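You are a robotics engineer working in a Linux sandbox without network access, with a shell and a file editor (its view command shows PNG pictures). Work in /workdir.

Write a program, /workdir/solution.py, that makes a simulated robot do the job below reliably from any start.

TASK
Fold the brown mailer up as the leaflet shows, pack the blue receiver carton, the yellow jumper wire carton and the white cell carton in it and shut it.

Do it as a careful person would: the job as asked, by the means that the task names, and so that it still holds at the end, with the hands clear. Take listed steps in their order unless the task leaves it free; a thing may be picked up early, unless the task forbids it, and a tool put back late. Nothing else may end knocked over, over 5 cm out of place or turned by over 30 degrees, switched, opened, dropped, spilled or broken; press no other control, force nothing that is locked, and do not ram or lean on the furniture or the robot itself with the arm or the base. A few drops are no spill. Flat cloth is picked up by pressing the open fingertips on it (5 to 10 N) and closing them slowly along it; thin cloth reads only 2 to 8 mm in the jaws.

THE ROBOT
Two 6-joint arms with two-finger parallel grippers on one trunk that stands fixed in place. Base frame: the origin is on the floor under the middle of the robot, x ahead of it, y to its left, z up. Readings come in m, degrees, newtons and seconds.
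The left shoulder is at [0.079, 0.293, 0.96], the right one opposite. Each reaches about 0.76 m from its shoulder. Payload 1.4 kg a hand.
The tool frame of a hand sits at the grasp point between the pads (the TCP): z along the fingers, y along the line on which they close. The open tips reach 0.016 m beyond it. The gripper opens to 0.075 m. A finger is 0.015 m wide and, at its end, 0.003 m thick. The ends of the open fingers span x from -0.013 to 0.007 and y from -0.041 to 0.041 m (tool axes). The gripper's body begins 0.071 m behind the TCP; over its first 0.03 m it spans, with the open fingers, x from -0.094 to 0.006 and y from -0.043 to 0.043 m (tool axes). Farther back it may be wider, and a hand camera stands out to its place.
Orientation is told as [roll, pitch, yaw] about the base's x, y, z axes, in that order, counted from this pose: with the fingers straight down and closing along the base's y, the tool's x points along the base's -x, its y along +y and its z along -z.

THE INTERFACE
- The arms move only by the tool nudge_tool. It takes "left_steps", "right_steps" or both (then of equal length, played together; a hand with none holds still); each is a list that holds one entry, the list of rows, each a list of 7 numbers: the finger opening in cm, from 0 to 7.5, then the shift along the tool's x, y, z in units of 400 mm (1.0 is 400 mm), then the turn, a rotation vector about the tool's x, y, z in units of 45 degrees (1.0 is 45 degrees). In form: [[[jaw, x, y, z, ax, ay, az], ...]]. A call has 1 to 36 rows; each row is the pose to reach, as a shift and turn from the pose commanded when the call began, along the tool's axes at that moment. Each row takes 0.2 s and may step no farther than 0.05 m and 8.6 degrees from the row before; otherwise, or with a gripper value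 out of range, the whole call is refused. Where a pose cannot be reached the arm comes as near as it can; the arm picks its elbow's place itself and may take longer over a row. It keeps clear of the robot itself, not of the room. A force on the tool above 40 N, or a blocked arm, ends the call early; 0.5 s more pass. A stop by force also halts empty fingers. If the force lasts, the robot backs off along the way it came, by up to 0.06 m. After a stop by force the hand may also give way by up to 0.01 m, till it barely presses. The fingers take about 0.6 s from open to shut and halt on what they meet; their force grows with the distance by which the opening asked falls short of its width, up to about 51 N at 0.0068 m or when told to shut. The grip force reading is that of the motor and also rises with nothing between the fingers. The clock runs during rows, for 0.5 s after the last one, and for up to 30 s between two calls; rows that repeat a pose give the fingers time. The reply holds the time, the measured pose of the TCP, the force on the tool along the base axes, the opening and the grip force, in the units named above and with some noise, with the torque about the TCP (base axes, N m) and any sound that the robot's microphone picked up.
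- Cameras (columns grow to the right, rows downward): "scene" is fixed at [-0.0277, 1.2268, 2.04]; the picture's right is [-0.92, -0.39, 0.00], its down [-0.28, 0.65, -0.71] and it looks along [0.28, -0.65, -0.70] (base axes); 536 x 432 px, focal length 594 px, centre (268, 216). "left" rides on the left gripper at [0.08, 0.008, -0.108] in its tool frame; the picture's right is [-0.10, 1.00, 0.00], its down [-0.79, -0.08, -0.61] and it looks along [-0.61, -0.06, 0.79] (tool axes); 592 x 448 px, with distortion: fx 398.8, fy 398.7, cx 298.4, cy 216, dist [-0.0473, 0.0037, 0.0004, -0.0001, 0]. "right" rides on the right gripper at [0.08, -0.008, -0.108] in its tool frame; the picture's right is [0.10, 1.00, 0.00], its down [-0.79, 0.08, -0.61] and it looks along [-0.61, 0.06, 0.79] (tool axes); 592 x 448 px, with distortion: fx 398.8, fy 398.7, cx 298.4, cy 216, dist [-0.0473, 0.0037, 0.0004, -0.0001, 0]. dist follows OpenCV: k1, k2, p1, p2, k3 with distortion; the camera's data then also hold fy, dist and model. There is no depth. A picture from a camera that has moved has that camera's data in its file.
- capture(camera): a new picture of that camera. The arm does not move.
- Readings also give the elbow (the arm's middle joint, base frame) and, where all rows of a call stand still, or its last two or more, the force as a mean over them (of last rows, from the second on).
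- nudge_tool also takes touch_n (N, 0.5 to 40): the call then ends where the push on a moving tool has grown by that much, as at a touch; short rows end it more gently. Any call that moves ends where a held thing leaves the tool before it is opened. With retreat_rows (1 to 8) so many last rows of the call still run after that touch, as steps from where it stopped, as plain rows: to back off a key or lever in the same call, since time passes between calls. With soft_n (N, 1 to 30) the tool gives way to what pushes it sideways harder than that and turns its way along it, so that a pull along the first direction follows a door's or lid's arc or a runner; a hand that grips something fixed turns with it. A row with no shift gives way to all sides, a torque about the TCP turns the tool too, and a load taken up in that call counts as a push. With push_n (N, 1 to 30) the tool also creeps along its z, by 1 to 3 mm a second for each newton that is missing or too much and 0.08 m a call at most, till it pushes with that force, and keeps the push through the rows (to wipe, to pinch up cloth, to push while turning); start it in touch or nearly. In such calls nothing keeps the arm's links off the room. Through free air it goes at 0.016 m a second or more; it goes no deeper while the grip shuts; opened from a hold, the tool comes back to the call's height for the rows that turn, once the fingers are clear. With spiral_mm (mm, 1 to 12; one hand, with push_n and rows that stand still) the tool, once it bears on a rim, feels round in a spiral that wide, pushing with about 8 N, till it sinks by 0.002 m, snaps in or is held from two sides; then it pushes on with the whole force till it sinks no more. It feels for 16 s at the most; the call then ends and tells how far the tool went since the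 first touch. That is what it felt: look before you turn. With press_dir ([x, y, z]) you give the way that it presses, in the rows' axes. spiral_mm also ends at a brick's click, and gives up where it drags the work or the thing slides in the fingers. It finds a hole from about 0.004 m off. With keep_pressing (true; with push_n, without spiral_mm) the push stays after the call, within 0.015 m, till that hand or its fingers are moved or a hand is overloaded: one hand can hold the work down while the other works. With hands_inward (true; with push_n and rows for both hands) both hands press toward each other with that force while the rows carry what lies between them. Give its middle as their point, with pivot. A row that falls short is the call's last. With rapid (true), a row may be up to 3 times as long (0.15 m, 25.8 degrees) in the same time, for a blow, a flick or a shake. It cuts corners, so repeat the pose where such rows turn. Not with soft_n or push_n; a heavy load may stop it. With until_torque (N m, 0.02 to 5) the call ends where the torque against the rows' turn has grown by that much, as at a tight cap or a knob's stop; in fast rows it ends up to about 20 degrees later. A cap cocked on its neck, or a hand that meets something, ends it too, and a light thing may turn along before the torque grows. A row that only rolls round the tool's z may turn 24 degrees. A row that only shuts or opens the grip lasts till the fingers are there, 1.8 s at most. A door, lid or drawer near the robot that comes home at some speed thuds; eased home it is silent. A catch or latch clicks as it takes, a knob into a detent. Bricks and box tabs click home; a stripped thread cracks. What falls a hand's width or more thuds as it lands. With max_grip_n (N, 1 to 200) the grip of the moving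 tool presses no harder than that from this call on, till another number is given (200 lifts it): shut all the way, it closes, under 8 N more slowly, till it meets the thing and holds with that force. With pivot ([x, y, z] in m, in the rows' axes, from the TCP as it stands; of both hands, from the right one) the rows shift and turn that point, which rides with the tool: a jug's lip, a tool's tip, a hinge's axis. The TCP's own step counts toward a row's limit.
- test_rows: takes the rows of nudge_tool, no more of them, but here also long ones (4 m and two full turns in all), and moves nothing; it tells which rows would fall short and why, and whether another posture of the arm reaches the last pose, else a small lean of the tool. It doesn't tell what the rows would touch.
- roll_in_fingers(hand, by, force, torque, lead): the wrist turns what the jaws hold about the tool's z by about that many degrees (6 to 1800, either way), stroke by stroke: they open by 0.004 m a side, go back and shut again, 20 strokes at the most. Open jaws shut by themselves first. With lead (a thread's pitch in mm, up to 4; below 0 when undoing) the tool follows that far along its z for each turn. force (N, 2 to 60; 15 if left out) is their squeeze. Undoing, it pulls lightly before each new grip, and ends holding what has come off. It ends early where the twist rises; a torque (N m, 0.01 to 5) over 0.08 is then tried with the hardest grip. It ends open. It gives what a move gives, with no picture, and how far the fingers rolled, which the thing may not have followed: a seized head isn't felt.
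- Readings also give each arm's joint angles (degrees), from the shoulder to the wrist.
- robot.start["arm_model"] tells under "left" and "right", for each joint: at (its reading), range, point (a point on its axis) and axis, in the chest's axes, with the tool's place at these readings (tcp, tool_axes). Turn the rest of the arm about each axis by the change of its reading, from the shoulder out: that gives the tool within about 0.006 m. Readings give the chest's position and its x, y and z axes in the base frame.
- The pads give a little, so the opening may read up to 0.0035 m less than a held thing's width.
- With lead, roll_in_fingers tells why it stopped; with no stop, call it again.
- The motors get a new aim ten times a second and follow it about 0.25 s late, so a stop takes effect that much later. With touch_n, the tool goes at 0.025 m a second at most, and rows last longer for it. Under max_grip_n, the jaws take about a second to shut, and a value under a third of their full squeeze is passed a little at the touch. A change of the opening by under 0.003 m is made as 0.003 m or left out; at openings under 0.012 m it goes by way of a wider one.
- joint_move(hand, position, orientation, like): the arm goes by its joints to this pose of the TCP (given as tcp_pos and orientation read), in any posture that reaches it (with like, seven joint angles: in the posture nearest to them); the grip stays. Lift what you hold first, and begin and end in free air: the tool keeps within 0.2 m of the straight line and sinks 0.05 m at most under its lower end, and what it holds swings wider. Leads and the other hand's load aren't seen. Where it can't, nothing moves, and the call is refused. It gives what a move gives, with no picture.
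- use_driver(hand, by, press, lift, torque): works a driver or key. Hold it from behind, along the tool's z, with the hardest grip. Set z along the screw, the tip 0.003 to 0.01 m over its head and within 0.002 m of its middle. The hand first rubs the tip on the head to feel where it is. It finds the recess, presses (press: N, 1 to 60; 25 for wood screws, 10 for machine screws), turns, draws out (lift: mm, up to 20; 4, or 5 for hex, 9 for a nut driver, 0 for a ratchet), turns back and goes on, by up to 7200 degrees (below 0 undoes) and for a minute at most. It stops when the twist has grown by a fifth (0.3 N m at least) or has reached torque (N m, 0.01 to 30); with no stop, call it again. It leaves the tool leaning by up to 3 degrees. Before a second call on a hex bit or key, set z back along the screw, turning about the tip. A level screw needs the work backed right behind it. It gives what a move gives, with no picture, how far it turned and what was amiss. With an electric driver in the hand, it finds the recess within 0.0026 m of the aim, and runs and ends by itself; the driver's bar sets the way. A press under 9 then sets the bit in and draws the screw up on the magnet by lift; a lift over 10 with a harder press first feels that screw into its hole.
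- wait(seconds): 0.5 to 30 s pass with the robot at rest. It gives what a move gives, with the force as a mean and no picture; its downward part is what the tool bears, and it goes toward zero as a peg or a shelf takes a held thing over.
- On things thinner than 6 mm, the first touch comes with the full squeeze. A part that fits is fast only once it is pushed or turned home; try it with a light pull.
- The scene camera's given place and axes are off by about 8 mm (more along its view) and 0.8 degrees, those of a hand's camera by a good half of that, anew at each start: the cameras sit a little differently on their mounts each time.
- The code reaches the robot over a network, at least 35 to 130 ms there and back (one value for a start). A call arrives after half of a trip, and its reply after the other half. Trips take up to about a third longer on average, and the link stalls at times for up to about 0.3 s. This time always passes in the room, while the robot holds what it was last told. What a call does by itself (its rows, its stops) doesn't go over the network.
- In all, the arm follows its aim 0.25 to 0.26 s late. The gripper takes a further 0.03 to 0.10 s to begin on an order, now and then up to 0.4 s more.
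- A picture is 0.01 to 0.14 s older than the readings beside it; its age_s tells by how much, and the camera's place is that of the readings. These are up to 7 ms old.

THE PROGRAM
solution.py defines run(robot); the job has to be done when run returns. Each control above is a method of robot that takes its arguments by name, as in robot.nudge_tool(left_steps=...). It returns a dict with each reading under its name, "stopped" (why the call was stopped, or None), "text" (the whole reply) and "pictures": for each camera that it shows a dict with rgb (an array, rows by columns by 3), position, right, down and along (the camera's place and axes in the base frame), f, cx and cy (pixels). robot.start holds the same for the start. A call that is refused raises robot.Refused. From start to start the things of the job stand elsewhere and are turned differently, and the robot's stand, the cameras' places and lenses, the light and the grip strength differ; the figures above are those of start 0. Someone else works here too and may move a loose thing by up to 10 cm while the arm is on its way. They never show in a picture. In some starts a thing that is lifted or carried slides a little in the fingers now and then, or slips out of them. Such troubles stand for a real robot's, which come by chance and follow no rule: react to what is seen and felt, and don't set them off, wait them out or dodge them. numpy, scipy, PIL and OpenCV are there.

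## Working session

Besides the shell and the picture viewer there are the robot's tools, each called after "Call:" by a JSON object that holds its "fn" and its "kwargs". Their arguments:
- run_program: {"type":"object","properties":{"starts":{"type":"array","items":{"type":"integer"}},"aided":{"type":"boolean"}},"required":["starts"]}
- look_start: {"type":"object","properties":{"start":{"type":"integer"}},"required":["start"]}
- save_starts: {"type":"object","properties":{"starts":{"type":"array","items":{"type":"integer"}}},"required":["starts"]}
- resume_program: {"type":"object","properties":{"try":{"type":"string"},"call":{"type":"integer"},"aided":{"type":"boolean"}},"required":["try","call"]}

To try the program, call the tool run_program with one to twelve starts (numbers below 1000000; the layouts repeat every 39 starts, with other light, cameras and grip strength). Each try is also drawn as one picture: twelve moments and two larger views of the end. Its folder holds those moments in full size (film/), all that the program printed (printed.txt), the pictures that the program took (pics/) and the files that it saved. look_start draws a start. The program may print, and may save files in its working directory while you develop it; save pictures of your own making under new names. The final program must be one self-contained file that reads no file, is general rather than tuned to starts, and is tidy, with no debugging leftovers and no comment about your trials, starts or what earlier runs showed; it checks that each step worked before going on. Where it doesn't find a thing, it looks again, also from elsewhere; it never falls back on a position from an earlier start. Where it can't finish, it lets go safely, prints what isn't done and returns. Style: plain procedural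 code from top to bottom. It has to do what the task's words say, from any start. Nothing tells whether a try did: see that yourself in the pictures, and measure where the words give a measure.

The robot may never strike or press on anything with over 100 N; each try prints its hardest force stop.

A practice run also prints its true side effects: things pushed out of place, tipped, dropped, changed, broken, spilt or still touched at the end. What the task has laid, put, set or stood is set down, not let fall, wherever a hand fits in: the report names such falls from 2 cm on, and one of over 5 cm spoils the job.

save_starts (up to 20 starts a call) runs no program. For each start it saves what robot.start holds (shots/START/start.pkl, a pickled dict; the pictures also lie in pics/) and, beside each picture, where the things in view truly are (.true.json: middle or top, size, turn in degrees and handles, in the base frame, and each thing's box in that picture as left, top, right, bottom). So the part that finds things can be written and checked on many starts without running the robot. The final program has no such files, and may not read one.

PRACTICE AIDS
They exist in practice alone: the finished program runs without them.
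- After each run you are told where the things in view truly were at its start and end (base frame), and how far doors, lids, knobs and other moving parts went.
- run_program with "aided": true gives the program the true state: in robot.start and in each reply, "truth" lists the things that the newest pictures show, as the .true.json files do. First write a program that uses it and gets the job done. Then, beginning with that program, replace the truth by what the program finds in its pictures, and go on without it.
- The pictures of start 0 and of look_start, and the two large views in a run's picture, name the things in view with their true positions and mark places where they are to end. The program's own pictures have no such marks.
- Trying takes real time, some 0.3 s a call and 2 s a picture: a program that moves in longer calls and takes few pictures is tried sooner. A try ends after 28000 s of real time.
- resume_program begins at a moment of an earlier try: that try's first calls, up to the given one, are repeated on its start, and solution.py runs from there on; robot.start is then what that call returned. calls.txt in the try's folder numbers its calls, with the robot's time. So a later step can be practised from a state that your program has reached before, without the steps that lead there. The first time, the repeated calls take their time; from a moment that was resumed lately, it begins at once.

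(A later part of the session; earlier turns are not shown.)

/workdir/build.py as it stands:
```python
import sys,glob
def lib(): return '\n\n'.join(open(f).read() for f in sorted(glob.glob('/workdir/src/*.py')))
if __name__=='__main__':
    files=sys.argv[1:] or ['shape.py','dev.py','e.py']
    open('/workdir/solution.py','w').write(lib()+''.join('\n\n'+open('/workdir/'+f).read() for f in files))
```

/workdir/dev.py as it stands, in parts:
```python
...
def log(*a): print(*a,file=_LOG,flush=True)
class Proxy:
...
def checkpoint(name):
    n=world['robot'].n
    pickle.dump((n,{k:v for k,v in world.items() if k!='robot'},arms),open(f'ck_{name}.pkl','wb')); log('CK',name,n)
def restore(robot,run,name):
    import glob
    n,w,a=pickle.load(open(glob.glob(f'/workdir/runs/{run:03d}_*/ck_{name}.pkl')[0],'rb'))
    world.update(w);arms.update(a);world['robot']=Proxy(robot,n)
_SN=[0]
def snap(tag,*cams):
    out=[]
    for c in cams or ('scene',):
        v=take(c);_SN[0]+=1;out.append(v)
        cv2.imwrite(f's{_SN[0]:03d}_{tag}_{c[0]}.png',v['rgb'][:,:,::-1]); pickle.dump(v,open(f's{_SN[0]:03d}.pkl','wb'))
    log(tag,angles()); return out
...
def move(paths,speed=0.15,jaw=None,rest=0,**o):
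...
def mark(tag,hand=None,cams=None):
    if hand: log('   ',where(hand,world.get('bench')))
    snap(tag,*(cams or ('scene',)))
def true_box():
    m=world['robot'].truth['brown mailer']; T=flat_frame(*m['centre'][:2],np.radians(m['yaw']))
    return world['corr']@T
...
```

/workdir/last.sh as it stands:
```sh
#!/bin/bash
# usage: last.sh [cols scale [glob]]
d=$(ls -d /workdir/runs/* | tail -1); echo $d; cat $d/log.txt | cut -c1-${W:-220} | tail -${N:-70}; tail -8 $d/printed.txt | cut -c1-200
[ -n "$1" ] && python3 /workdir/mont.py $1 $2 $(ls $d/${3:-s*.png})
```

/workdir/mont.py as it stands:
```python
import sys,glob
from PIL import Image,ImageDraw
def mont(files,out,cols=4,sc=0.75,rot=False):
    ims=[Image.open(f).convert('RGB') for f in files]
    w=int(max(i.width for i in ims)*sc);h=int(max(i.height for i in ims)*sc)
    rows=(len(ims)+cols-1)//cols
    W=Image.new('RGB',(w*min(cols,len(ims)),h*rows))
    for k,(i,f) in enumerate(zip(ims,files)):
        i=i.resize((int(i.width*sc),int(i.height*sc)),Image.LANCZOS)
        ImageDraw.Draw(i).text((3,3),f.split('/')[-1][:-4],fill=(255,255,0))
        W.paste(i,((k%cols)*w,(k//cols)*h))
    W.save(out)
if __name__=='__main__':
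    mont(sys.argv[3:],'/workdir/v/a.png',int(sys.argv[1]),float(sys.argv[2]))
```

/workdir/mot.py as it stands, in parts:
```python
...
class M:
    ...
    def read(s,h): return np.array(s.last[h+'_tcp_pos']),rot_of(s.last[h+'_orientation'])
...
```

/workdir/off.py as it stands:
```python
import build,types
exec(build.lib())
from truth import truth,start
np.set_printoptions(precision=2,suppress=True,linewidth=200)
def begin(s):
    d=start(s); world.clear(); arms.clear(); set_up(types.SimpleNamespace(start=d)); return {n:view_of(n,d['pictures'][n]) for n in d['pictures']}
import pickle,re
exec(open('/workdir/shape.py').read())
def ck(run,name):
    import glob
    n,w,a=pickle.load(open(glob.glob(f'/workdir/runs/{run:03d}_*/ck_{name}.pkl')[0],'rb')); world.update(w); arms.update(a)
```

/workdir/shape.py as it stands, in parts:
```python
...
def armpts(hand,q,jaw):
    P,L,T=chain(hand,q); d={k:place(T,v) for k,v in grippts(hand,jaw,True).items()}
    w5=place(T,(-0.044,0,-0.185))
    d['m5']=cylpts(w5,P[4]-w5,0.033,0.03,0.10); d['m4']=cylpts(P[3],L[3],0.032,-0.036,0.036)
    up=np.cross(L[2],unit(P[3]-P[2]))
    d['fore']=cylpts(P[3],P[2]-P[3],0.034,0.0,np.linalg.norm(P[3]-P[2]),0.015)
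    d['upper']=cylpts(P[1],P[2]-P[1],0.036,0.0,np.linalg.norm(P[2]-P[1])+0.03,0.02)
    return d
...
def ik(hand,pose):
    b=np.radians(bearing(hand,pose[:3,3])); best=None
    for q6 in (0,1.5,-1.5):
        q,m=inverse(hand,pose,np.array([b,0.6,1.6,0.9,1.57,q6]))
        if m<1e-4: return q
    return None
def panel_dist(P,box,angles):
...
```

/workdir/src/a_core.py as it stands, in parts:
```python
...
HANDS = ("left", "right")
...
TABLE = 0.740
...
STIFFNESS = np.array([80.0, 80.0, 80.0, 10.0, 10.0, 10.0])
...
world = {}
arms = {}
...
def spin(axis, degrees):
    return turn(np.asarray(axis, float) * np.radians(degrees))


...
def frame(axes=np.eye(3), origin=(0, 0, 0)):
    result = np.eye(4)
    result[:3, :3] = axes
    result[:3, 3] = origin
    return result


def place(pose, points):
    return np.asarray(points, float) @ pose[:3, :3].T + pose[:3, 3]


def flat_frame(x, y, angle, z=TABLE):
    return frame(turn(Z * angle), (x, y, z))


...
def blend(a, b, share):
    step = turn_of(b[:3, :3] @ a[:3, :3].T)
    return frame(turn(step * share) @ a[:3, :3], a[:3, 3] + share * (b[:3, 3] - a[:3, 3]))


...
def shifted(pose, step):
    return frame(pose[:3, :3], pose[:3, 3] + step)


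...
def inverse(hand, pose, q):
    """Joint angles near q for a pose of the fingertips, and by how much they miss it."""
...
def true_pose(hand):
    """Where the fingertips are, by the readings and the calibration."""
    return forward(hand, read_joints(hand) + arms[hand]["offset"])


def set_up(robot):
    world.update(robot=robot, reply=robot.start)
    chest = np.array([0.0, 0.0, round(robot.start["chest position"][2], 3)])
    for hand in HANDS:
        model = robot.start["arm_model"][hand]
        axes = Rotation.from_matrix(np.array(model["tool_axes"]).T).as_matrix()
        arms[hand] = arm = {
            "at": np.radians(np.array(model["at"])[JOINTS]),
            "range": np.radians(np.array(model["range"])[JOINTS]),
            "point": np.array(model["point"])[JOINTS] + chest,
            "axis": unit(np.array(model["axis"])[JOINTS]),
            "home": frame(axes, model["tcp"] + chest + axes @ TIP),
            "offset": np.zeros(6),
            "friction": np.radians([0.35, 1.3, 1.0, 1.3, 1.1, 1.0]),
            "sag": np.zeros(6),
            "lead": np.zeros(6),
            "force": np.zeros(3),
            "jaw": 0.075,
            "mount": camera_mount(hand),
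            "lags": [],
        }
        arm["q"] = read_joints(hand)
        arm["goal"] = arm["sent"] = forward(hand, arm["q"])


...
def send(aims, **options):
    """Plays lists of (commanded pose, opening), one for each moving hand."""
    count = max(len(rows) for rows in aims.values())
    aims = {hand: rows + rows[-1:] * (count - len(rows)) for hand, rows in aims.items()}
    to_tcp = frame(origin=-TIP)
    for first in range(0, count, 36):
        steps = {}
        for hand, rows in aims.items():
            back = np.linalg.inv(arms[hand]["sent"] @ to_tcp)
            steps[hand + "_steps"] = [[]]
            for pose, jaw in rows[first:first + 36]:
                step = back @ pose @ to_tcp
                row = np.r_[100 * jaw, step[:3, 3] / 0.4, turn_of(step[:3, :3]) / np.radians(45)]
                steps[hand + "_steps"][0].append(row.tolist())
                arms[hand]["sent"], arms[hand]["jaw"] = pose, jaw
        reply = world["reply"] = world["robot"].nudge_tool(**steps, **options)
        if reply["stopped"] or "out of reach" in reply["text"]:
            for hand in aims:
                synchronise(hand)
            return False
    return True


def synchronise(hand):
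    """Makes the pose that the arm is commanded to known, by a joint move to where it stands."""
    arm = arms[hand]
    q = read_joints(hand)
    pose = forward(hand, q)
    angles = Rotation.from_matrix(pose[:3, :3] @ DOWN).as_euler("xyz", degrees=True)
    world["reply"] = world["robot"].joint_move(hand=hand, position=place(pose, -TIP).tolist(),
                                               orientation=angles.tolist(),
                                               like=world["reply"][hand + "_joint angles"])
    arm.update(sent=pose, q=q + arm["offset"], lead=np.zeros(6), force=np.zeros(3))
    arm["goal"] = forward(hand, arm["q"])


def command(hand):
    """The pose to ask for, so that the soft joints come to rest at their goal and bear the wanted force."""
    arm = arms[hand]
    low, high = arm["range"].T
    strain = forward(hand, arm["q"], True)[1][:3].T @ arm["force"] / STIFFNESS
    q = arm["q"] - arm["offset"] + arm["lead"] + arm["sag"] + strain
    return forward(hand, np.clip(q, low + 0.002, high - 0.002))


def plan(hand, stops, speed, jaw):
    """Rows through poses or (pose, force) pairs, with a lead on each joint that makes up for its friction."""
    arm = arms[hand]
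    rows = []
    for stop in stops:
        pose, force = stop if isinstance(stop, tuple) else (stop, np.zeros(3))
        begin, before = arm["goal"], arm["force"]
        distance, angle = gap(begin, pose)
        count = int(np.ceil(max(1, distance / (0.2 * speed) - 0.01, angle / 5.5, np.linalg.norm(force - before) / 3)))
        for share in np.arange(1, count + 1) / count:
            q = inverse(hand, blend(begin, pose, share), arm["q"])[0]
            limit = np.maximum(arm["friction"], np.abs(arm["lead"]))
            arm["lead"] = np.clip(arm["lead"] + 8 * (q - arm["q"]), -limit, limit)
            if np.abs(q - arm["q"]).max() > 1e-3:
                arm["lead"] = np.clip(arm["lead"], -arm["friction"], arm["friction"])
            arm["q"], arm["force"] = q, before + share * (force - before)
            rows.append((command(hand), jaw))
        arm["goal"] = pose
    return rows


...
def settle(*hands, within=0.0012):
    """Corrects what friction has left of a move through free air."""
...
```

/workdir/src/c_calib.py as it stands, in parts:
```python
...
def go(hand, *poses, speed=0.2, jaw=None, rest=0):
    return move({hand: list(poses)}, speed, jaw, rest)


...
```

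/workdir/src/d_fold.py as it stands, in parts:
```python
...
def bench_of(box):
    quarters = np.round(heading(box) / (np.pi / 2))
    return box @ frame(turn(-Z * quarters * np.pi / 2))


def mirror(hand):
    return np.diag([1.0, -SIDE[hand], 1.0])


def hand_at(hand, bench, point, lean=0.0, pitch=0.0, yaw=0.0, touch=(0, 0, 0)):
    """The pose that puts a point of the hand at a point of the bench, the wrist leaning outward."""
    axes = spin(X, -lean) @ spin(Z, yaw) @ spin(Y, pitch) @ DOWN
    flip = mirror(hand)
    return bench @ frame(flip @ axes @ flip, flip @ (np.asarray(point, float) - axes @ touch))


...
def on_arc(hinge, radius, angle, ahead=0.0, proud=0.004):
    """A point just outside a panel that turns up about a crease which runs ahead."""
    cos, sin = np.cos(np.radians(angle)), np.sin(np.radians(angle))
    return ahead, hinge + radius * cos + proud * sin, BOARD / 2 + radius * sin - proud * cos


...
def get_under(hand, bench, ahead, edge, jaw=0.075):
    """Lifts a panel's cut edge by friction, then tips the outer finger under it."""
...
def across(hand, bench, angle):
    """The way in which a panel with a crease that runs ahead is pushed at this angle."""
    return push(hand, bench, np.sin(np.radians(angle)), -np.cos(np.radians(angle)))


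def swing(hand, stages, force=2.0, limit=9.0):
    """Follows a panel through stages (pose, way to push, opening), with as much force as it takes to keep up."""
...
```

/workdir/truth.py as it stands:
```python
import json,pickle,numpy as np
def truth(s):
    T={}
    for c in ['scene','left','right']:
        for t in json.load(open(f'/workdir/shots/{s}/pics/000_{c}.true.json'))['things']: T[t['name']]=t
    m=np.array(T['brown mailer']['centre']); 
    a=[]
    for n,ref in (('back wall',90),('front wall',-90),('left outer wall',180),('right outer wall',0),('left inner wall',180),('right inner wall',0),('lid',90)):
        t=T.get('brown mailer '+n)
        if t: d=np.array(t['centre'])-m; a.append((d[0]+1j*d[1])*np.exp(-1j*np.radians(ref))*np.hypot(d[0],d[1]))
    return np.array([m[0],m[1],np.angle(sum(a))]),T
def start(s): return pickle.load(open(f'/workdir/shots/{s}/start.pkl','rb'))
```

```bash
cd /workdir && ./last.sh
```

```text
/workdir/runs/044_start2
x bw=86 fw=83 lfe=90 liw=112 llwg=12 low=90 lwt=68 rbe=-1 rfe=-1 tf=1 | [0.439, 0.13, 0.742] -105.0 t0
grip 0.0024 36.2
    r at [-53.2 -55.8  30.7] goal [-54. -50.  34.] dq [-0.   4.9 -1.3  6.   0.1  0.4] F [-2.4, -0.7, 6.8]
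held bw=86 fw=88 lfe=90 liw=111 llwg=15 low=90 lwt=69 ld=1 rbe=-1 rfe=-1 | [0.442, 0.131, 0.742] -104.0 t0
    l at [-5.4 87.6 24. ] goal [-9.  90.1 22.5] dq [-0.3  1.3  1.1 -1.  -0.3  0.1] F [-1.8, -1.0, 6.3]
loose bw=86 fw=89 lfe=90 liw=111 llwg=15 low=90 lwt=69 ld=1 rbe=-1 rfe=-1 | [0.442, 0.131, 0.741] -104.0 t0
0.009 6.8
    l at [25.2 81.1 23.8] goal [28.  87.5 25. ] dq [-0.4  1.1  0.2 -6.4  0.5  1.3] F [-4.0, -0.2, 5.7]
tilted bw=85 fw=88 lfe=90 liw=111 llwg=15 low=90 lwt=69 ld=1 rbe=-1 rfe=-1 tf=1 | [0.457, 0.12, 0.741] -108.0 t0
    l at [26.5 80.6 18.4] goal [28.  87.5 16. ] dq [-0.5  2.9  1.3  0.5  0.5  1. ] F [-2.0, -0.6, 9.5]
p3 bw=85 fw=88 lfe=90 liw=111 llwg=15 low=90 lwt=69 ld=1 rbe=-1 rfe=-1 tf=1 | [0.457, 0.12, 0.741] -108.0 t0
    l at [26.5 80.4 15.8] goal [28.  87.5 11. ] dq [-0.4  4.3  1.8  2.8  0.9  1.1] F [-4.6, 0.2, 16.8]
p6 fw=88 lfe=90 liw=109 llwg=15 low=90 lwt=71 ld=1 rfe=-1 tf=1 | [0.457, 0.12, 0.741] -108.0 t0
    l at [25.8 80.  14. ] goal [28.  87.5 11. ] dq [-0.5  5.2  2.6  6.4  0.9  1. ] F [-4.9, -1.3, 20.0]
p10 fw=88 lfe=90 liw=107 llwg=15 low=90 lwt=73 ld=1 rfe=-1 tf=1 | [0.457, 0.12, 0.741] -108.0 t0
    l at [22.1 79.9  9.9] goal [28.  87.5 11. ] dq [-0.5  6.3  3.3 10.5  1.   0.9] F [-4.0, 0.0, 24.7]
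p15 fw=88 lfe=90 liw=102 llwg=15 low=90 lwt=79 ld=1 rfe=-1 tf=1 | [0.457, 0.12, 0.741] -108.0 t0
    l at [17.6 79.5  4.2] goal [28.  87.5 11. ] dq [-0.5  7.2  4.  15.   1.1  0.9] F [-1.2, -2.1, 26.4]
p20 fw=88 lfe=90 liw=101 llwg=15 low=90 lwt=79 ld=1 rfe=-1 tf=1 | [0.457, 0.12, 0.741] -107.0 t0
pressed fw=88 lfe=90 liw=101 llwg=15 low=90 lwt=80 ld=1 rfe=-1 tf=1 | [0.457, 0.12, 0.741] -107.0 t0
  ! 318  heard: click, click
0.0084
    l at [17.5 79.7  4.2] goal [28.  87.5 11. ] dq [-0.4  7.2  4.  14.9  1.3  1.4] F [-3.3, -1.5, 27.6]
pinch fw=88 lfe=90 llwg=15 low=90 lwt=80 ld=1 rfe=-1 tf=1 | [0.457, 0.12, 0.741] -107.0 t0
    l at [22.3 78.9 16.7] goal [28.  87.5 20. ] dq [-0.4 -1.7  0.2  0.4  1.  -0. ] F [1.1, -1.8, -4.9]
open bw=88 fw=88 lbe=90 lfe=90 liw=99 llwg=15 low=90 lwt=80 rfe=-1 tf=1 | [0.457, 0.121, 0.742] -107.0 t0
CK side 323
```

```bash
cd /workdir
cat > o1.py <<'EOF'
from off import *
begin(2); ck(38,'upright')
for bx,by in ((0.40,0.12),(0.42,0.05)):
  box=flat_frame(bx,by,-np.pi/2); bench=bench_of(box)
  for hand in HANDS:
    for yaw,gs in ((-90,(-20,-45,-60,-75,-90)),(90,(45,60,75,90))):
      for g in gs:
        P0=hand_at(hand,bench,(0.054,0.056,0.1695+0.035),0,g,yaw); q=ik(hand,P0)
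        if q is None: continue
        res=[]
        for t in range(0,161,10):
            R=bench[:3,:3]@spin(Y,-t)@bench[:3,:3].T; c=place(bench,(0.054,0,0.1695)); P=frame(R,c-R@c)@P0
            q,m=inverse(hand,P,q); mg=np.degrees(np.minimum(q-arms[hand]['range'][:,0],arms[hand]['range'][:,1]-q))
            if m>1e-4 or mg.min()<5: res=(t,'J%d'%(mg.argmin()+1)); break
            d=armpts(hand,q,0.003); d.pop('upper'); pts=np.vstack(list(d.values()))
            A={'front':90,'back':90,'tuck':t,**{n+s:90 for n in('front ear','back ear','outer','top','inner') for s in '+-'}}
            D={k:v[0] for k,v in panel_dist(pts[::3],box,A).items() if k!='tuck'}; k=min(D,key=D.get)
            lo=pts[pts[:,2]<0.9]
            if D[k]<0.004: res=(t,k); break
            if pts[:,2].min()<TABLE+0.015: res=(t,'table'); break
            if len(lo) and lo[:,0].min()<0.18: res=(t,'shelf'); break
        print(bx,by,hand,yaw,g,res,np.degrees(q).round())
EOF
python3 o1.py; python3 -c "
from off import *
begin(2); print(np.degrees(arms['left']['range']).T,np.degrees(arms['right']['range']).T)"
```

```text
0.4 0.12 left -90 -20 (80, 'J4') [ 30.  18. 169. -88. 100. -85.]
0.4 0.12 left -90 -45 (80, 'J4') [  7.  19. 169. -88.  52. -89.]
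0.4 0.12 left -90 -60 (80, 'J4') [ -3.  24. 162. -85.  27. -91.]
0.4 0.12 left -90 -75 (10, 'J6') [  -6.   30.   93.   70.   15. -114.]
0.4 0.12 left 90 45 (90, 'J4') [ -8.  32. 154. -88.  36.  84.]
0.4 0.12 left 90 60 (90, 'J4') [-10.  39. 143. -88.  19.  86.]
0.4 0.12 left 90 75 (40, 'wing-') [-10.  37. 106.  37.  11.  49.]
0.4 0.12 right -90 -45 (90, 'J4') [ 53.  41. 138. -88.  98. -90.]
0.4 0.12 right -90 -60 (90, 'J4') [ 45.  40. 140. -88.  75. -90.]
0.4 0.12 right -90 -75 (90, 'J4') [ 36.  42. 137. -88.  51. -90.]
0.4 0.12 right -90 -90 (90, 'J4') [ 30.  45. 130. -84.  30. -90.]
0.42 0.05 left -90 -20 (90, 'J4') [ 42.  30. 155. -88. 113. -87.]
0.42 0.05 left -90 -45 (80, 'J4') [ 23.  24. 160. -86.  68. -86.]
0.42 0.05 left -90 -60 (80, 'J4') [ 13.  27. 156. -86.  43. -87.]
0.42 0.05 left -90 -75 (90, 'J4') [  6.  36. 148. -88.  20. -96.]
0.42 0.05 left 90 45 (90, 'J4') [  7.  34. 149. -88.  51.  86.]
0.42 0.05 left 90 60 (90, 'J4') [  2.  41. 139. -88.  32.  88.]
0.42 0.05 left 90 75 (40, 'wing-') [  1.  34. 117. -14.  16.  93.]
0.42 0.05 right -90 -45 (90, 'J4') [ 42.  35. 147. -88.  87. -90.]
0.42 0.05 right -90 -60 (90, 'J4') [ 32.  35. 147. -88.  62. -92.]
0.42 0.05 right -90 -75 (90, 'J4') [ 24.  39. 141. -88.  39. -92.]
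0.42 0.05 right -90 -90 (80, 'J4') [ 18.  41. 133. -83.  18. -80.]
0.42 0.05 right 90 45 (0, 'J6') [ 18.  35.  84.  44.  48. 115.]
[[-148.  -88.    2.  -88.    2. -118.]
 [ 173.  118.  175.   88.  178.  118.]] [[-148.  -88.    2.  -88.    2. -118.]
 [ 173.  118.  175.   88.  178.  118.]]
```

```bash
cd /workdir
python3 - <<'EOF'
import re
p='/workdir/src/a_core.py'; s=open(p).read()
s=s.replace('"force": np.zeros(3),','"force": np.zeros(6),').replace("lead=np.zeros(6), force=np.zeros(3))","lead=np.zeros(6), force=np.zeros(6))")
s=s.replace('''[1][:3].T @ arm["force"] / STIFFNESS''','''[1].T @ arm["force"] / STIFFNESS''')
s=s.replace('''        pose, force = stop if isinstance(stop, tuple) else (stop, np.zeros(3))
''','''        pose, force = stop if isinstance(stop, tuple) else (stop, np.zeros(3))
        force = np.r_[force, np.zeros(6 - len(force))]
''')
s=s.replace('''"""Rows through poses or (pose, force) pairs, with''','''"""Rows through poses or (pose, force or wrench) pairs, with''')
s=s.replace('''        if reply["stopped"] or "out''','''        world["clicks"] += reply["text"].count("click")
        if reply["stopped"] or "out''').replace("world.update(robot=robot, reply=robot.start)","world.update(robot=robot, reply=robot.start, clicks=0)")
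open(p,'w').write(s)
p='/workdir/dev.py'; s=open(p).read()
s=s.replace("world.update(w);arms.update(a);world['robot']=Proxy(robot,n)","world.update(w);arms.update(a);world['robot']=Proxy(robot,n);world.setdefault('clicks',0)\n    for v in arms.values(): v['force']=np.r_[v['force'],np.zeros(6-len(v['force']))]")
open(p,'w').write(s)
EOF
cat > src/e_sides.py <<'EOF'
# --------------------------------------------------------------- the sides
# Here the lid points ahead.

def way_on(hand, bench, direction):
    return bench[:3, :3] @ mirror(hand) @ direction


def backed_off(pose, distance):
    return pose @ frame(origin=(0, 0, -distance))


def pinch(hand, pose, force=200):
    """Shuts the jaws and tells how thick the thing between them is."""
    move({hand: [pose]}, jaw=0.0, rest=5, max_grip_n=force)
    return world["reply"][hand + "_grip_width"]


def flap_stage(hand, bench, hinge, end, angle, radius, height, lean, pitch):
    """The shut fingers on the outside of a flap whose crease stands upright at the far (+1) or near (-1) end."""
    cos, sin = np.cos(np.radians(angle)), np.sin(np.radians(angle))
    proud = 0.0035 + 0.005 * abs(cos)
    point = end * (0.054 - radius * sin + proud * cos), hinge + radius * cos + proud * sin, height
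    return hand_at(hand, bench, point, lean, pitch), way_on(hand, bench, (-end * cos, -sin, 0)), 0.0


def fold_flap(hand, stage, top):
    """Folds a flap well past square and holds it there, so that it springs back to about square."""
    first = stage(-35)[0]
    go(hand, backed_off(first, 0.07), jaw=0.0)
    go(hand, first, stage(-10)[0], speed=0.08)
    swing(hand, [stage(angle) for angle in np.linspace(5, top, 11)], 1.5, 5)
    mark("flap", hand, ("scene", hand))
    world["robot"].wait(seconds=20)
    go(hand, *[stage(angle)[0] for angle in np.linspace(top - 10, 65, 6)], backed_off(stage(65)[0], 0.07), speed=0.08)
    mark("set", hand)


def fold_ears(hand, bench):
    fold_flap(hand, lambda a: flap_stage(hand, bench, 0.0873, 1, a, np.interp(a, (-35, -10), (0.045, 0.037)), 0.03,
                                         np.interp(a, (0, 90), (60, 52)), np.interp(a, (0, 50, 130), (-5, -15, -40))), 155)
    go(hand, hand_at(hand, bench, (-0.06, 0.17, 0.12), 30, -30))
    fold_flap(hand, lambda a: flap_stage(hand, bench, 0.0873, -1, a, 0.037, 0.036,
                                         28, np.interp(a, (0, 90, 140), (-30, -20, -12))), 142)


def right_back_wall(hand, bench):
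    """Pushes the back wall upright from behind, under the wing."""
    def at(ahead, out=0.072):
        return hand_at(hand, bench, (ahead, out, 0.032), 68, 3, 0, (0.0065, 0, 0))

    go(hand, hand_at(hand, bench, (0.02, 0.19, 0.09), 50, -10), at(0.085, 0.17), at(0.085))
    go(hand, at(0.062), (at(0.055), way_on(hand, bench, (-2, 0, 0))), speed=0.03, rest=2)
    mark("upright", hand)
    go(hand, at(0.07), at(0.075, 0.10), speed=0.03)
    go(hand, at(0.075, 0.17), hand_at(hand, bench, (0.02, 0.20, 0.09), 30, -5))


def roll_stage(hand, bench, outer, rolled, lean, jaw=None, outside=None):
    """The inner fingertip on the inner wall, which has rolled so far on the outer wall."""
    def toward(angle):
        return np.array([np.cos(np.radians(angle)), np.sin(np.radians(angle))])

    total = outer + rolled
    out, up = (np.array([0.0909, 0.0015]) + 0.063 * toward(outer) + 0.0067 * toward(outer + min(rolled, 90))
               + 0.042 * toward(total) + 0.0025 * toward(total - 90))
    jaw = outside - out - 0.001 if jaw is None else jaw
    ahead, pitch = (np.interp(total, (60, 150), ends) for ends in ((0, 0.025), (-25, -47)))
    pose = hand_at(hand, bench, (ahead, out, up), lean, pitch, 0, (0.004, -jaw / 2 - 0.001, 0))
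    return pose, across(hand, bench, total), jaw


def palm_press(hand, bench, force):
    """The pose astride a rolled wall in which the palm bears on its top, and the wrench for that."""
    pose = hand_at(hand, bench, (0.028, 0.087, 0.013), 0, -47)
    return pose, np.r_[-force * Z, np.cross(pose[:3, :3] @ (0.006, 0, -0.085), -force * Z)]


def roll_side(hand, bench):
    """Raises the outer wall, rolls the inner wall down over the ears and pinches the tabs home."""
    def lifted(angle, out=0.0):
        return hand_at(hand, bench, on_arc(0.0909, 0.116 + out, angle, 0, 0.0015), 48, -20, 0, (0, 0.02, 0))

    def stage(*values):
        return roll_stage(hand, bench, *values)

    get_under(hand, bench, 0, 0.2203, 0.04)
    go(hand, *[(lifted(a), across(hand, bench, a)) for a in np.linspace(10, 88, 12)], speed=0.08, rest=2)
    go(hand, *[lifted(a) for a in np.linspace(88, 35, 6)], lifted(35, 0.04), speed=0.1)
    mark("let", hand)
    first = stage(30, 0, 55, 0)[0]
    go(hand, backed_off(first, 0.04), jaw=0.0, rest=3)
    go(hand, first, speed=0.08)
    force = swing(hand, [stage(45, 0, 55, 0), stage(60, 0, 48, 0), stage(75, 0, 40, 0), stage(90, 0, 35, 0),
                         stage(90, 15, 30, 0.015), stage(90, 30, 25, 0.02), stage(90, 45, 20, 0.03),
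                         stage(90, 60, 15, 0.045), stage(90, 75, 8, 0.06)], 1, 6)
    mark("r75", hand)
    for rolled, outside in ((90, 0.108), (105, 0.108), (120, 0.104), (135, 0.097), (150, 0.095), (165, 0.0935)):
        force = swing(hand, [stage(90, rolled, 0, None, outside)], force, 5)
        mark("r%d" % rolled, hand)
    go(hand, shifted(palm_press(hand, bench, 0)[0], 0.008 * Z), palm_press(hand, bench, 12), jaw=0.014, speed=0.03, rest=2)
    mark("palm", hand, ("scene", hand))
    log(pinch(hand, palm_press(hand, bench, 12)), world["clicks"])
    mark("pinched", hand)
EOF
cat > e.py <<'EOF'
def run(robot):
    restore(robot,44,'side'); snap('x'); box=true_box(); bench=world['bench']=bench_of(box)
    H=arms['right']['goal']; go('right',H,jaw=0.036,rest=3); go('right',backed_off(H,0.07)); go('right',hand_at('right',bench,(0,0.2,0.14),30,-15,-40),hand_at('right',bench,(0.02,0.22,0.12),50,-10))
    snap('x'); box=true_box(); bench=world['bench']=bench_of(box)
    pinch('left',palm_press('left',bench,0)[0]@frame(origin=(0,0,-0.002)))
    grip=np.linalg.inv(box)@true_pose('left'); target=flat_frame(0.41,0.13,-np.pi/2)
    go('left',*[shifted(blend(box,target,s)@grip,0.002*Z) for s in np.linspace(0,1,6)],speed=0.05,rest=1); settle('left')
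    go('left',(arms['left']['goal'],palm_press('left',bench_of(target),10)[1]),rest=2)
    snap('moved'); bench=world['bench']=bench_of(true_box()); checkpoint('moved')
    fold_ears('right',bench); checkpoint('ears')
    right_back_wall('right',bench); snap('x'); bench=world['bench']=bench_of(true_box())
    roll_side('right',bench); checkpoint('sides')
EOF
python3 build.py
```

```text
(no output)
```

Call:
{"fn": "resume_program", "kwargs": {"try": "044_start2", "call": 323, "aided": true}}

```text
start 2: the program ran to its end; ended at 687 s after 98 calls; force stops 0; side effects: spares box right side is still touched; spares box right inner is still touched; spares box left side is still touched; spares box left inner is still touched; spares box front is still touched; picture: runs/045_start2/film.png
truly, at the start (base frame, m): brown mailer middle [0.432, 0.118, 0.741], turned -93.0 degrees; blue receiver carton middle [0.301, -0.089, 0.748], turned 82.0 degrees; brown mailer inside top [0.436, 0.118, 0.743], turned -93.0 degrees; yellow jumper wire carton middle [0.376, -0.183, 0.748], turned 23.0 degrees; white cell carton middle [0.542, -0.108, 0.749], turned 130.0 degrees; brown mailer front wall middle [0.347, 0.122, 0.741], turned to 0.0 degrees (shut 90.0, open 0.0); brown mailer right inner wall middle [0.423, -0.073, 0.741], turned to 0.0 degrees (shut 90.0, open 0.0); brown mailer left front ear middle [0.354, 0.233, 0.741], turned to -0.0 degrees (shut 90.0, open 0.0); brown mailer right front ear middle [0.343, 0.011, 0.741], turned to -0.0 degrees (shut 90.0, open 0.0); brown mailer right wall top middle [0.424, -0.039, 0.741], turned to 0.0 degrees (shut 90.0, open 0.0); brown mailer left outer wall middle [0.438, 0.24, 0.741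], turned to -0.0 degrees (shut 90.0, open 0.0); brown mailer right outer wall middle [0.426, -0.004, 0.741], turned to -0.0 degrees (shut 90.0, open 0.0); brown mailer left wall top middle [0.44, 0.275, 0.741], turned to 0.0 degrees (shut 90.0, open 0.0); brown mailer back wall middle [0.518, 0.114, 0.741], turned to -0.0 degrees (shut 90.0, open 0.0); brown mailer left inner wall middle [0.442, 0.309, 0.741], turned to 0.0 degrees (shut 90.0, open 0.0); brown mailer right back ear middle [0.511, 0.003, 0.741], turned to 0.0 degrees (shut 90.0, open 0.0)
truly, at the end (base frame, m): brown mailer middle [0.444, 0.127, 0.741], turned -89.0 degrees; blue receiver carton middle [0.301, -0.089, 0.748], turned 82.0 degrees; yellow jumper wire carton middle [0.376, -0.183, 0.748], turned 23.0 degrees; white cell carton middle [0.542, -0.108, 0.749], turned 130.0 degrees; brown mailer left outer wall middle [0.443, 0.217, 0.773], turned to 90.3 degrees (shut 90.0, open 0.0); brown mailer left inner wall middle [0.443, 0.211, 0.775], turned to 100.2 degrees (shut 90.0, open 0.0); brown mailer right back ear middle [0.477, 0.04, 0.772], turned to 89.9 degrees (shut 90.0, open 0.0); brown mailer left front ear middle [0.411, 0.213, 0.772], turned to 89.8 degrees (shut 90.0, open 0.0); brown mailer right inner wall middle [0.445, 0.051, 0.775], turned to 78.9 degrees (shut 90.0, open 0.0); brown mailer right wall top middle [0.445, 0.04, 0.805], turned to 85.4 degrees (shut 90.0, open 0.0); brown mailer right outer wall middle [0.446, 0.036, 0.773], turned to 90.3 degrees (shut 90.0, open 0.0); brown mailer left wall top middle [0.443, 0.213, 0.805], turned to 80.2 degrees (shut 90.0, open 0.0); brown mailer right front ear middle [0.414, 0.039, 0.772], turned to 89.9 degrees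 (shut 90.0, open 0.0); brown mailer right lid wing middle [0.503, 0.025, 0.857], turned to 0.1 degrees (shut 90.0, open 0.0); brown mailer back wall middle [0.499, 0.127, 0.773], turned to 88.1 degrees (shut 90.0, open 0.0); brown mailer front wall middle [0.389, 0.126, 0.773], turned to 87.8 degrees (shut 90.0, open 0.0)
truly, parts that move: brown mailer front wall turns from 90 (shut) to 0 (open) degrees: 0 at the start, 0 to 88.8 on the way, 87.8 at the end; brown mailer right inner wall turns from 90 (shut) to 0 (open) degrees: 0 at the start, -0.1 to 78.9 on the way, 78.9 at the end; brown mailer left front ear turns from 90 (shut) to 0 (open) degrees: -0 at the start, -0 to 89.8 on the way, 89.8 at the end; brown mailer right front ear turns from 90 (shut) to 0 (open) degrees: -0 at the start, -0.9 to 145.8 on the way, 89.9 at the end; brown mailer right wall top turns from 90 (shut) to 0 (open) degrees: 0 at the start, -0.1 to 98.7 on the way, 85.4 at the end; brown mailer left outer wall turns from 90 (shut) to 0 (open) degrees: -0 at the start, -0 to 90.3 on the way, 90.3 at the end; brown mailer right outer wall turns from 90 (shut) to 0 (open) degrees: -0 at the start, -0 to 90.4 on the way, 90.3 at the end; brown mailer left wall top turns from 90 (shut) to 0 (open) degrees: 0 at the start, 0 to 80.7 on the way, 80.2 at the end
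```

```bash
cd /workdir && N=200 ./last.sh | grep -v '  f=' | sed 's/ dq .*F / F /'
```

```text
/workdir/runs/045_start2
x bw=88 fw=88 lbe=90 lfe=90 liw=99 llwg=15 low=90 lwt=80 rbe=-1 rfe=-1 | [0.457, 0.121, 0.742] -107.0 t0
x bw=88 fw=88 lbe=90 lfe=90 liw=99 llwg=15 low=90 lwt=80 rbe=-1 rfe=-1 | [0.457, 0.121, 0.741] -107.0 t0
moved bw=88 fw=88 lbe=90 lfe=90 liw=100 llwg=15 low=90 lwt=81 rfe=-1 | [0.446, 0.123, 0.744] -91.0 t3
CK moved 333
    r at [ 32.2 -67.5  28.3] goal [ 31.1 -57.2  30. ] F [-5.3, -4.8, 4.5]
flap bw=88 fw=88 lbe=90 lfe=90 liw=100 llwg=15 low=90 lwt=81 rbe=132 rfe=-1 tf=1 | [0.447, 0.125, 0.744] -90.0 t2
    r at [   6.5 -164.8   73.5] goal [  -0.7 -161.5   68.5] F [4.6, 2.6, -3.5]
set bw=88 fw=88 lfe=90 liw=100 llwg=15 low=90 lwt=81 rbe=80 rfe=-1 tf=1 | [0.447, 0.126, 0.743] -90.0 t2
    r at [-31.5 -65.6  38.8] goal [-25.4 -62.7  36. ] F [-5.5, -6.5, 1.2]
flap bw=88 fw=88 lbe=90 lfe=90 liw=100 llwg=15 low=90 lwt=81 rbe=80 rfe=139 tf=1 | [0.447, 0.125, 0.743] -90.0 t2
    r at [ -39.2 -135.7  102.5] goal [ -49.9 -138.3   93. ] F [5.2, 4.4, -0.6]
set bw=88 fw=88 lbe=90 lfe=90 liw=100 llwg=15 low=90 lwt=80 rbe=80 rfe=87 | [0.445, 0.125, 0.743] -90.0 t1
CK ears 370
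    r at [ 60.  -75.8  28.6] goal [ 61.5 -71.7  31.9] F [10.8, 1.6, -5.2]
upright bw=88 fw=88 lbe=90 lfe=90 liw=100 llwg=15 low=90 lwt=80 rbe=80 rfe=87 | [0.445, 0.125, 0.743] -90.0 t1
x bw=88 fw=88 lbe=90 lfe=90 liw=100 llwg=15 low=90 lwt=80 rbe=80 rfe=87 | [0.445, 0.125, 0.743] -90.0 t1
    r at [  -8.5 -200.2    3.4] goal [  -7.7 -201.4    2.9] F [-7.3, -7.1, 0.4]
touch bw=88 fw=88 lbe=90 lfe=90 liw=100 llwg=15 low=90 lwt=80 rbe=80 | [0.445, 0.125, 0.743] -90.0 t1
    r at [  -7.7 -199.7   12.2] goal [  -7.7 -200.4   18.9] F [0.7, -5.0, -4.5]
up bw=88 fw=88 lbe=90 lfe=90 liw=100 llwg=15 low=90 lwt=80 rbe=80 row=2 rwt=1 | [0.445, 0.125, 0.743] -90.0 t1
    r at [  -4.4 -200.6   27.7] goal [  -4.8 -192.5   30.5] F [-5.0, 0.4, 2.4]
under bw=88 fw=88 lbe=90 lfe=90 liw=100 llwg=15 low=90 lwt=80 rbe=80 rfe=87 riw=3 row=6 rwt=3 | [0.445, 0.126, 0.743] -90.0 t1
    r at [   9.5 -210.5  113.8] goal [   0.  -206.2  104.6] F [3.9, 1.7, -2.5]
let bw=88 fw=88 lbe=90 lfe=90 liw=100 llwg=15 low=90 lwt=80 rfe=87 riw=1 row=78 rwt=1 | [0.445, 0.126, 0.743] -90.0 t1
    r at [ 21.1 -76.3  75.1] goal [ 27.7 -75.6  78.1] F [-5.6, -5.3, 1.7]
r75 fw=88 lbe=90 lfe=90 liw=100 low=90 lwt=80 rbe=90 rfe=90 riw=11 row=90 rwt=70 | [0.445, 0.126, 0.742] -90.0 t1
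    r at [ 24.1 -80.8  68.2] goal [ 27.7 -75.6  69.9] F [-4.4, -6.8, 1.9]
r90 fw=88 lbe=90 lfe=90 liw=100 low=90 lwt=80 rbe=90 rfe=90 riw=10 row=90 rwt=86 | [0.445, 0.126, 0.742] -90.0 t1
    r at [ 26.7 -82.   60. ] goal [ 27.7 -76.   59. ] F [-2.6, -1.1, 3.4]
r105 bw=88 fw=88 lbe=90 lfe=90 liw=100 low=90 lwt=80 rbe=89 rfe=89 riw=11 row=88 rwt=98 | [0.445, 0.126, 0.742] -90.0 t1
    r at [ 30.5 -77.8  56.3] goal [ 27.7 -75.8  48.6] F [-1.0, -2.0, 4.2]
r120 bw=88 lbe=90 lfe=90 liw=100 low=90 lwt=80 rbe=89 rfe=89 riw=15 row=88 rwt=99 | [0.445, 0.126, 0.742] -90.0 t1
    r at [ 32.8 -79.6  48.4] goal [ 27.7 -75.4  39.5] F [-1.5, -1.6, 5.3]
r135 bw=88 lbe=90 lfe=90 liw=100 low=90 lwt=80 rbe=89 rfe=89 riw=32 row=88 rwt=99 | [0.445, 0.126, 0.742] -90.0 t1
    r at [ 34.1 -79.4  45.6] goal [ 27.7 -78.5  32.3] F [-1.9, 2.2, 6.1]
r150 bw=88 lbe=90 lfe=90 liw=100 low=90 lwt=80 rbe=89 rfe=89 riw=39 row=89 rwt=98 | [0.444, 0.125, 0.742] -90.0 t1
    r at [ 34.6 -84.1  39.8] goal [ 27.7 -82.7  27.5] F [1.2, 5.3, 3.1]
r165 bw=88 lbe=90 lfe=90 liw=100 low=90 lwt=80 rbe=89 rfe=89 riw=61 row=89 rwt=98 | [0.444, 0.125, 0.742] -90.0 t1
    r at [ 34.  -81.9  34.3] goal [ 28. -87.  13.] F [-8.0, -4.5, 21.3]
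palm bw=88 fw=88 lbe=90 lfe=90 liw=100 low=90 lwt=80 rbe=90 rfe=90 riw=74 row=90 rwt=89 | [0.444, 0.126, 0.741] -89.0 t0
0.0168 0
    r at [ 34.2 -81.9  34.4] goal [ 28. -87.  13.] F [-7.8, -5.1, 20.5]
pinched bw=88 fw=88 lbe=90 lfe=90 liw=100 low=90 lwt=80 rbe=90 rfe=90 riw=79 row=90 rwt=85 | [0.444, 0.127, 0.741] -89.0 t0
CK sides 421
```

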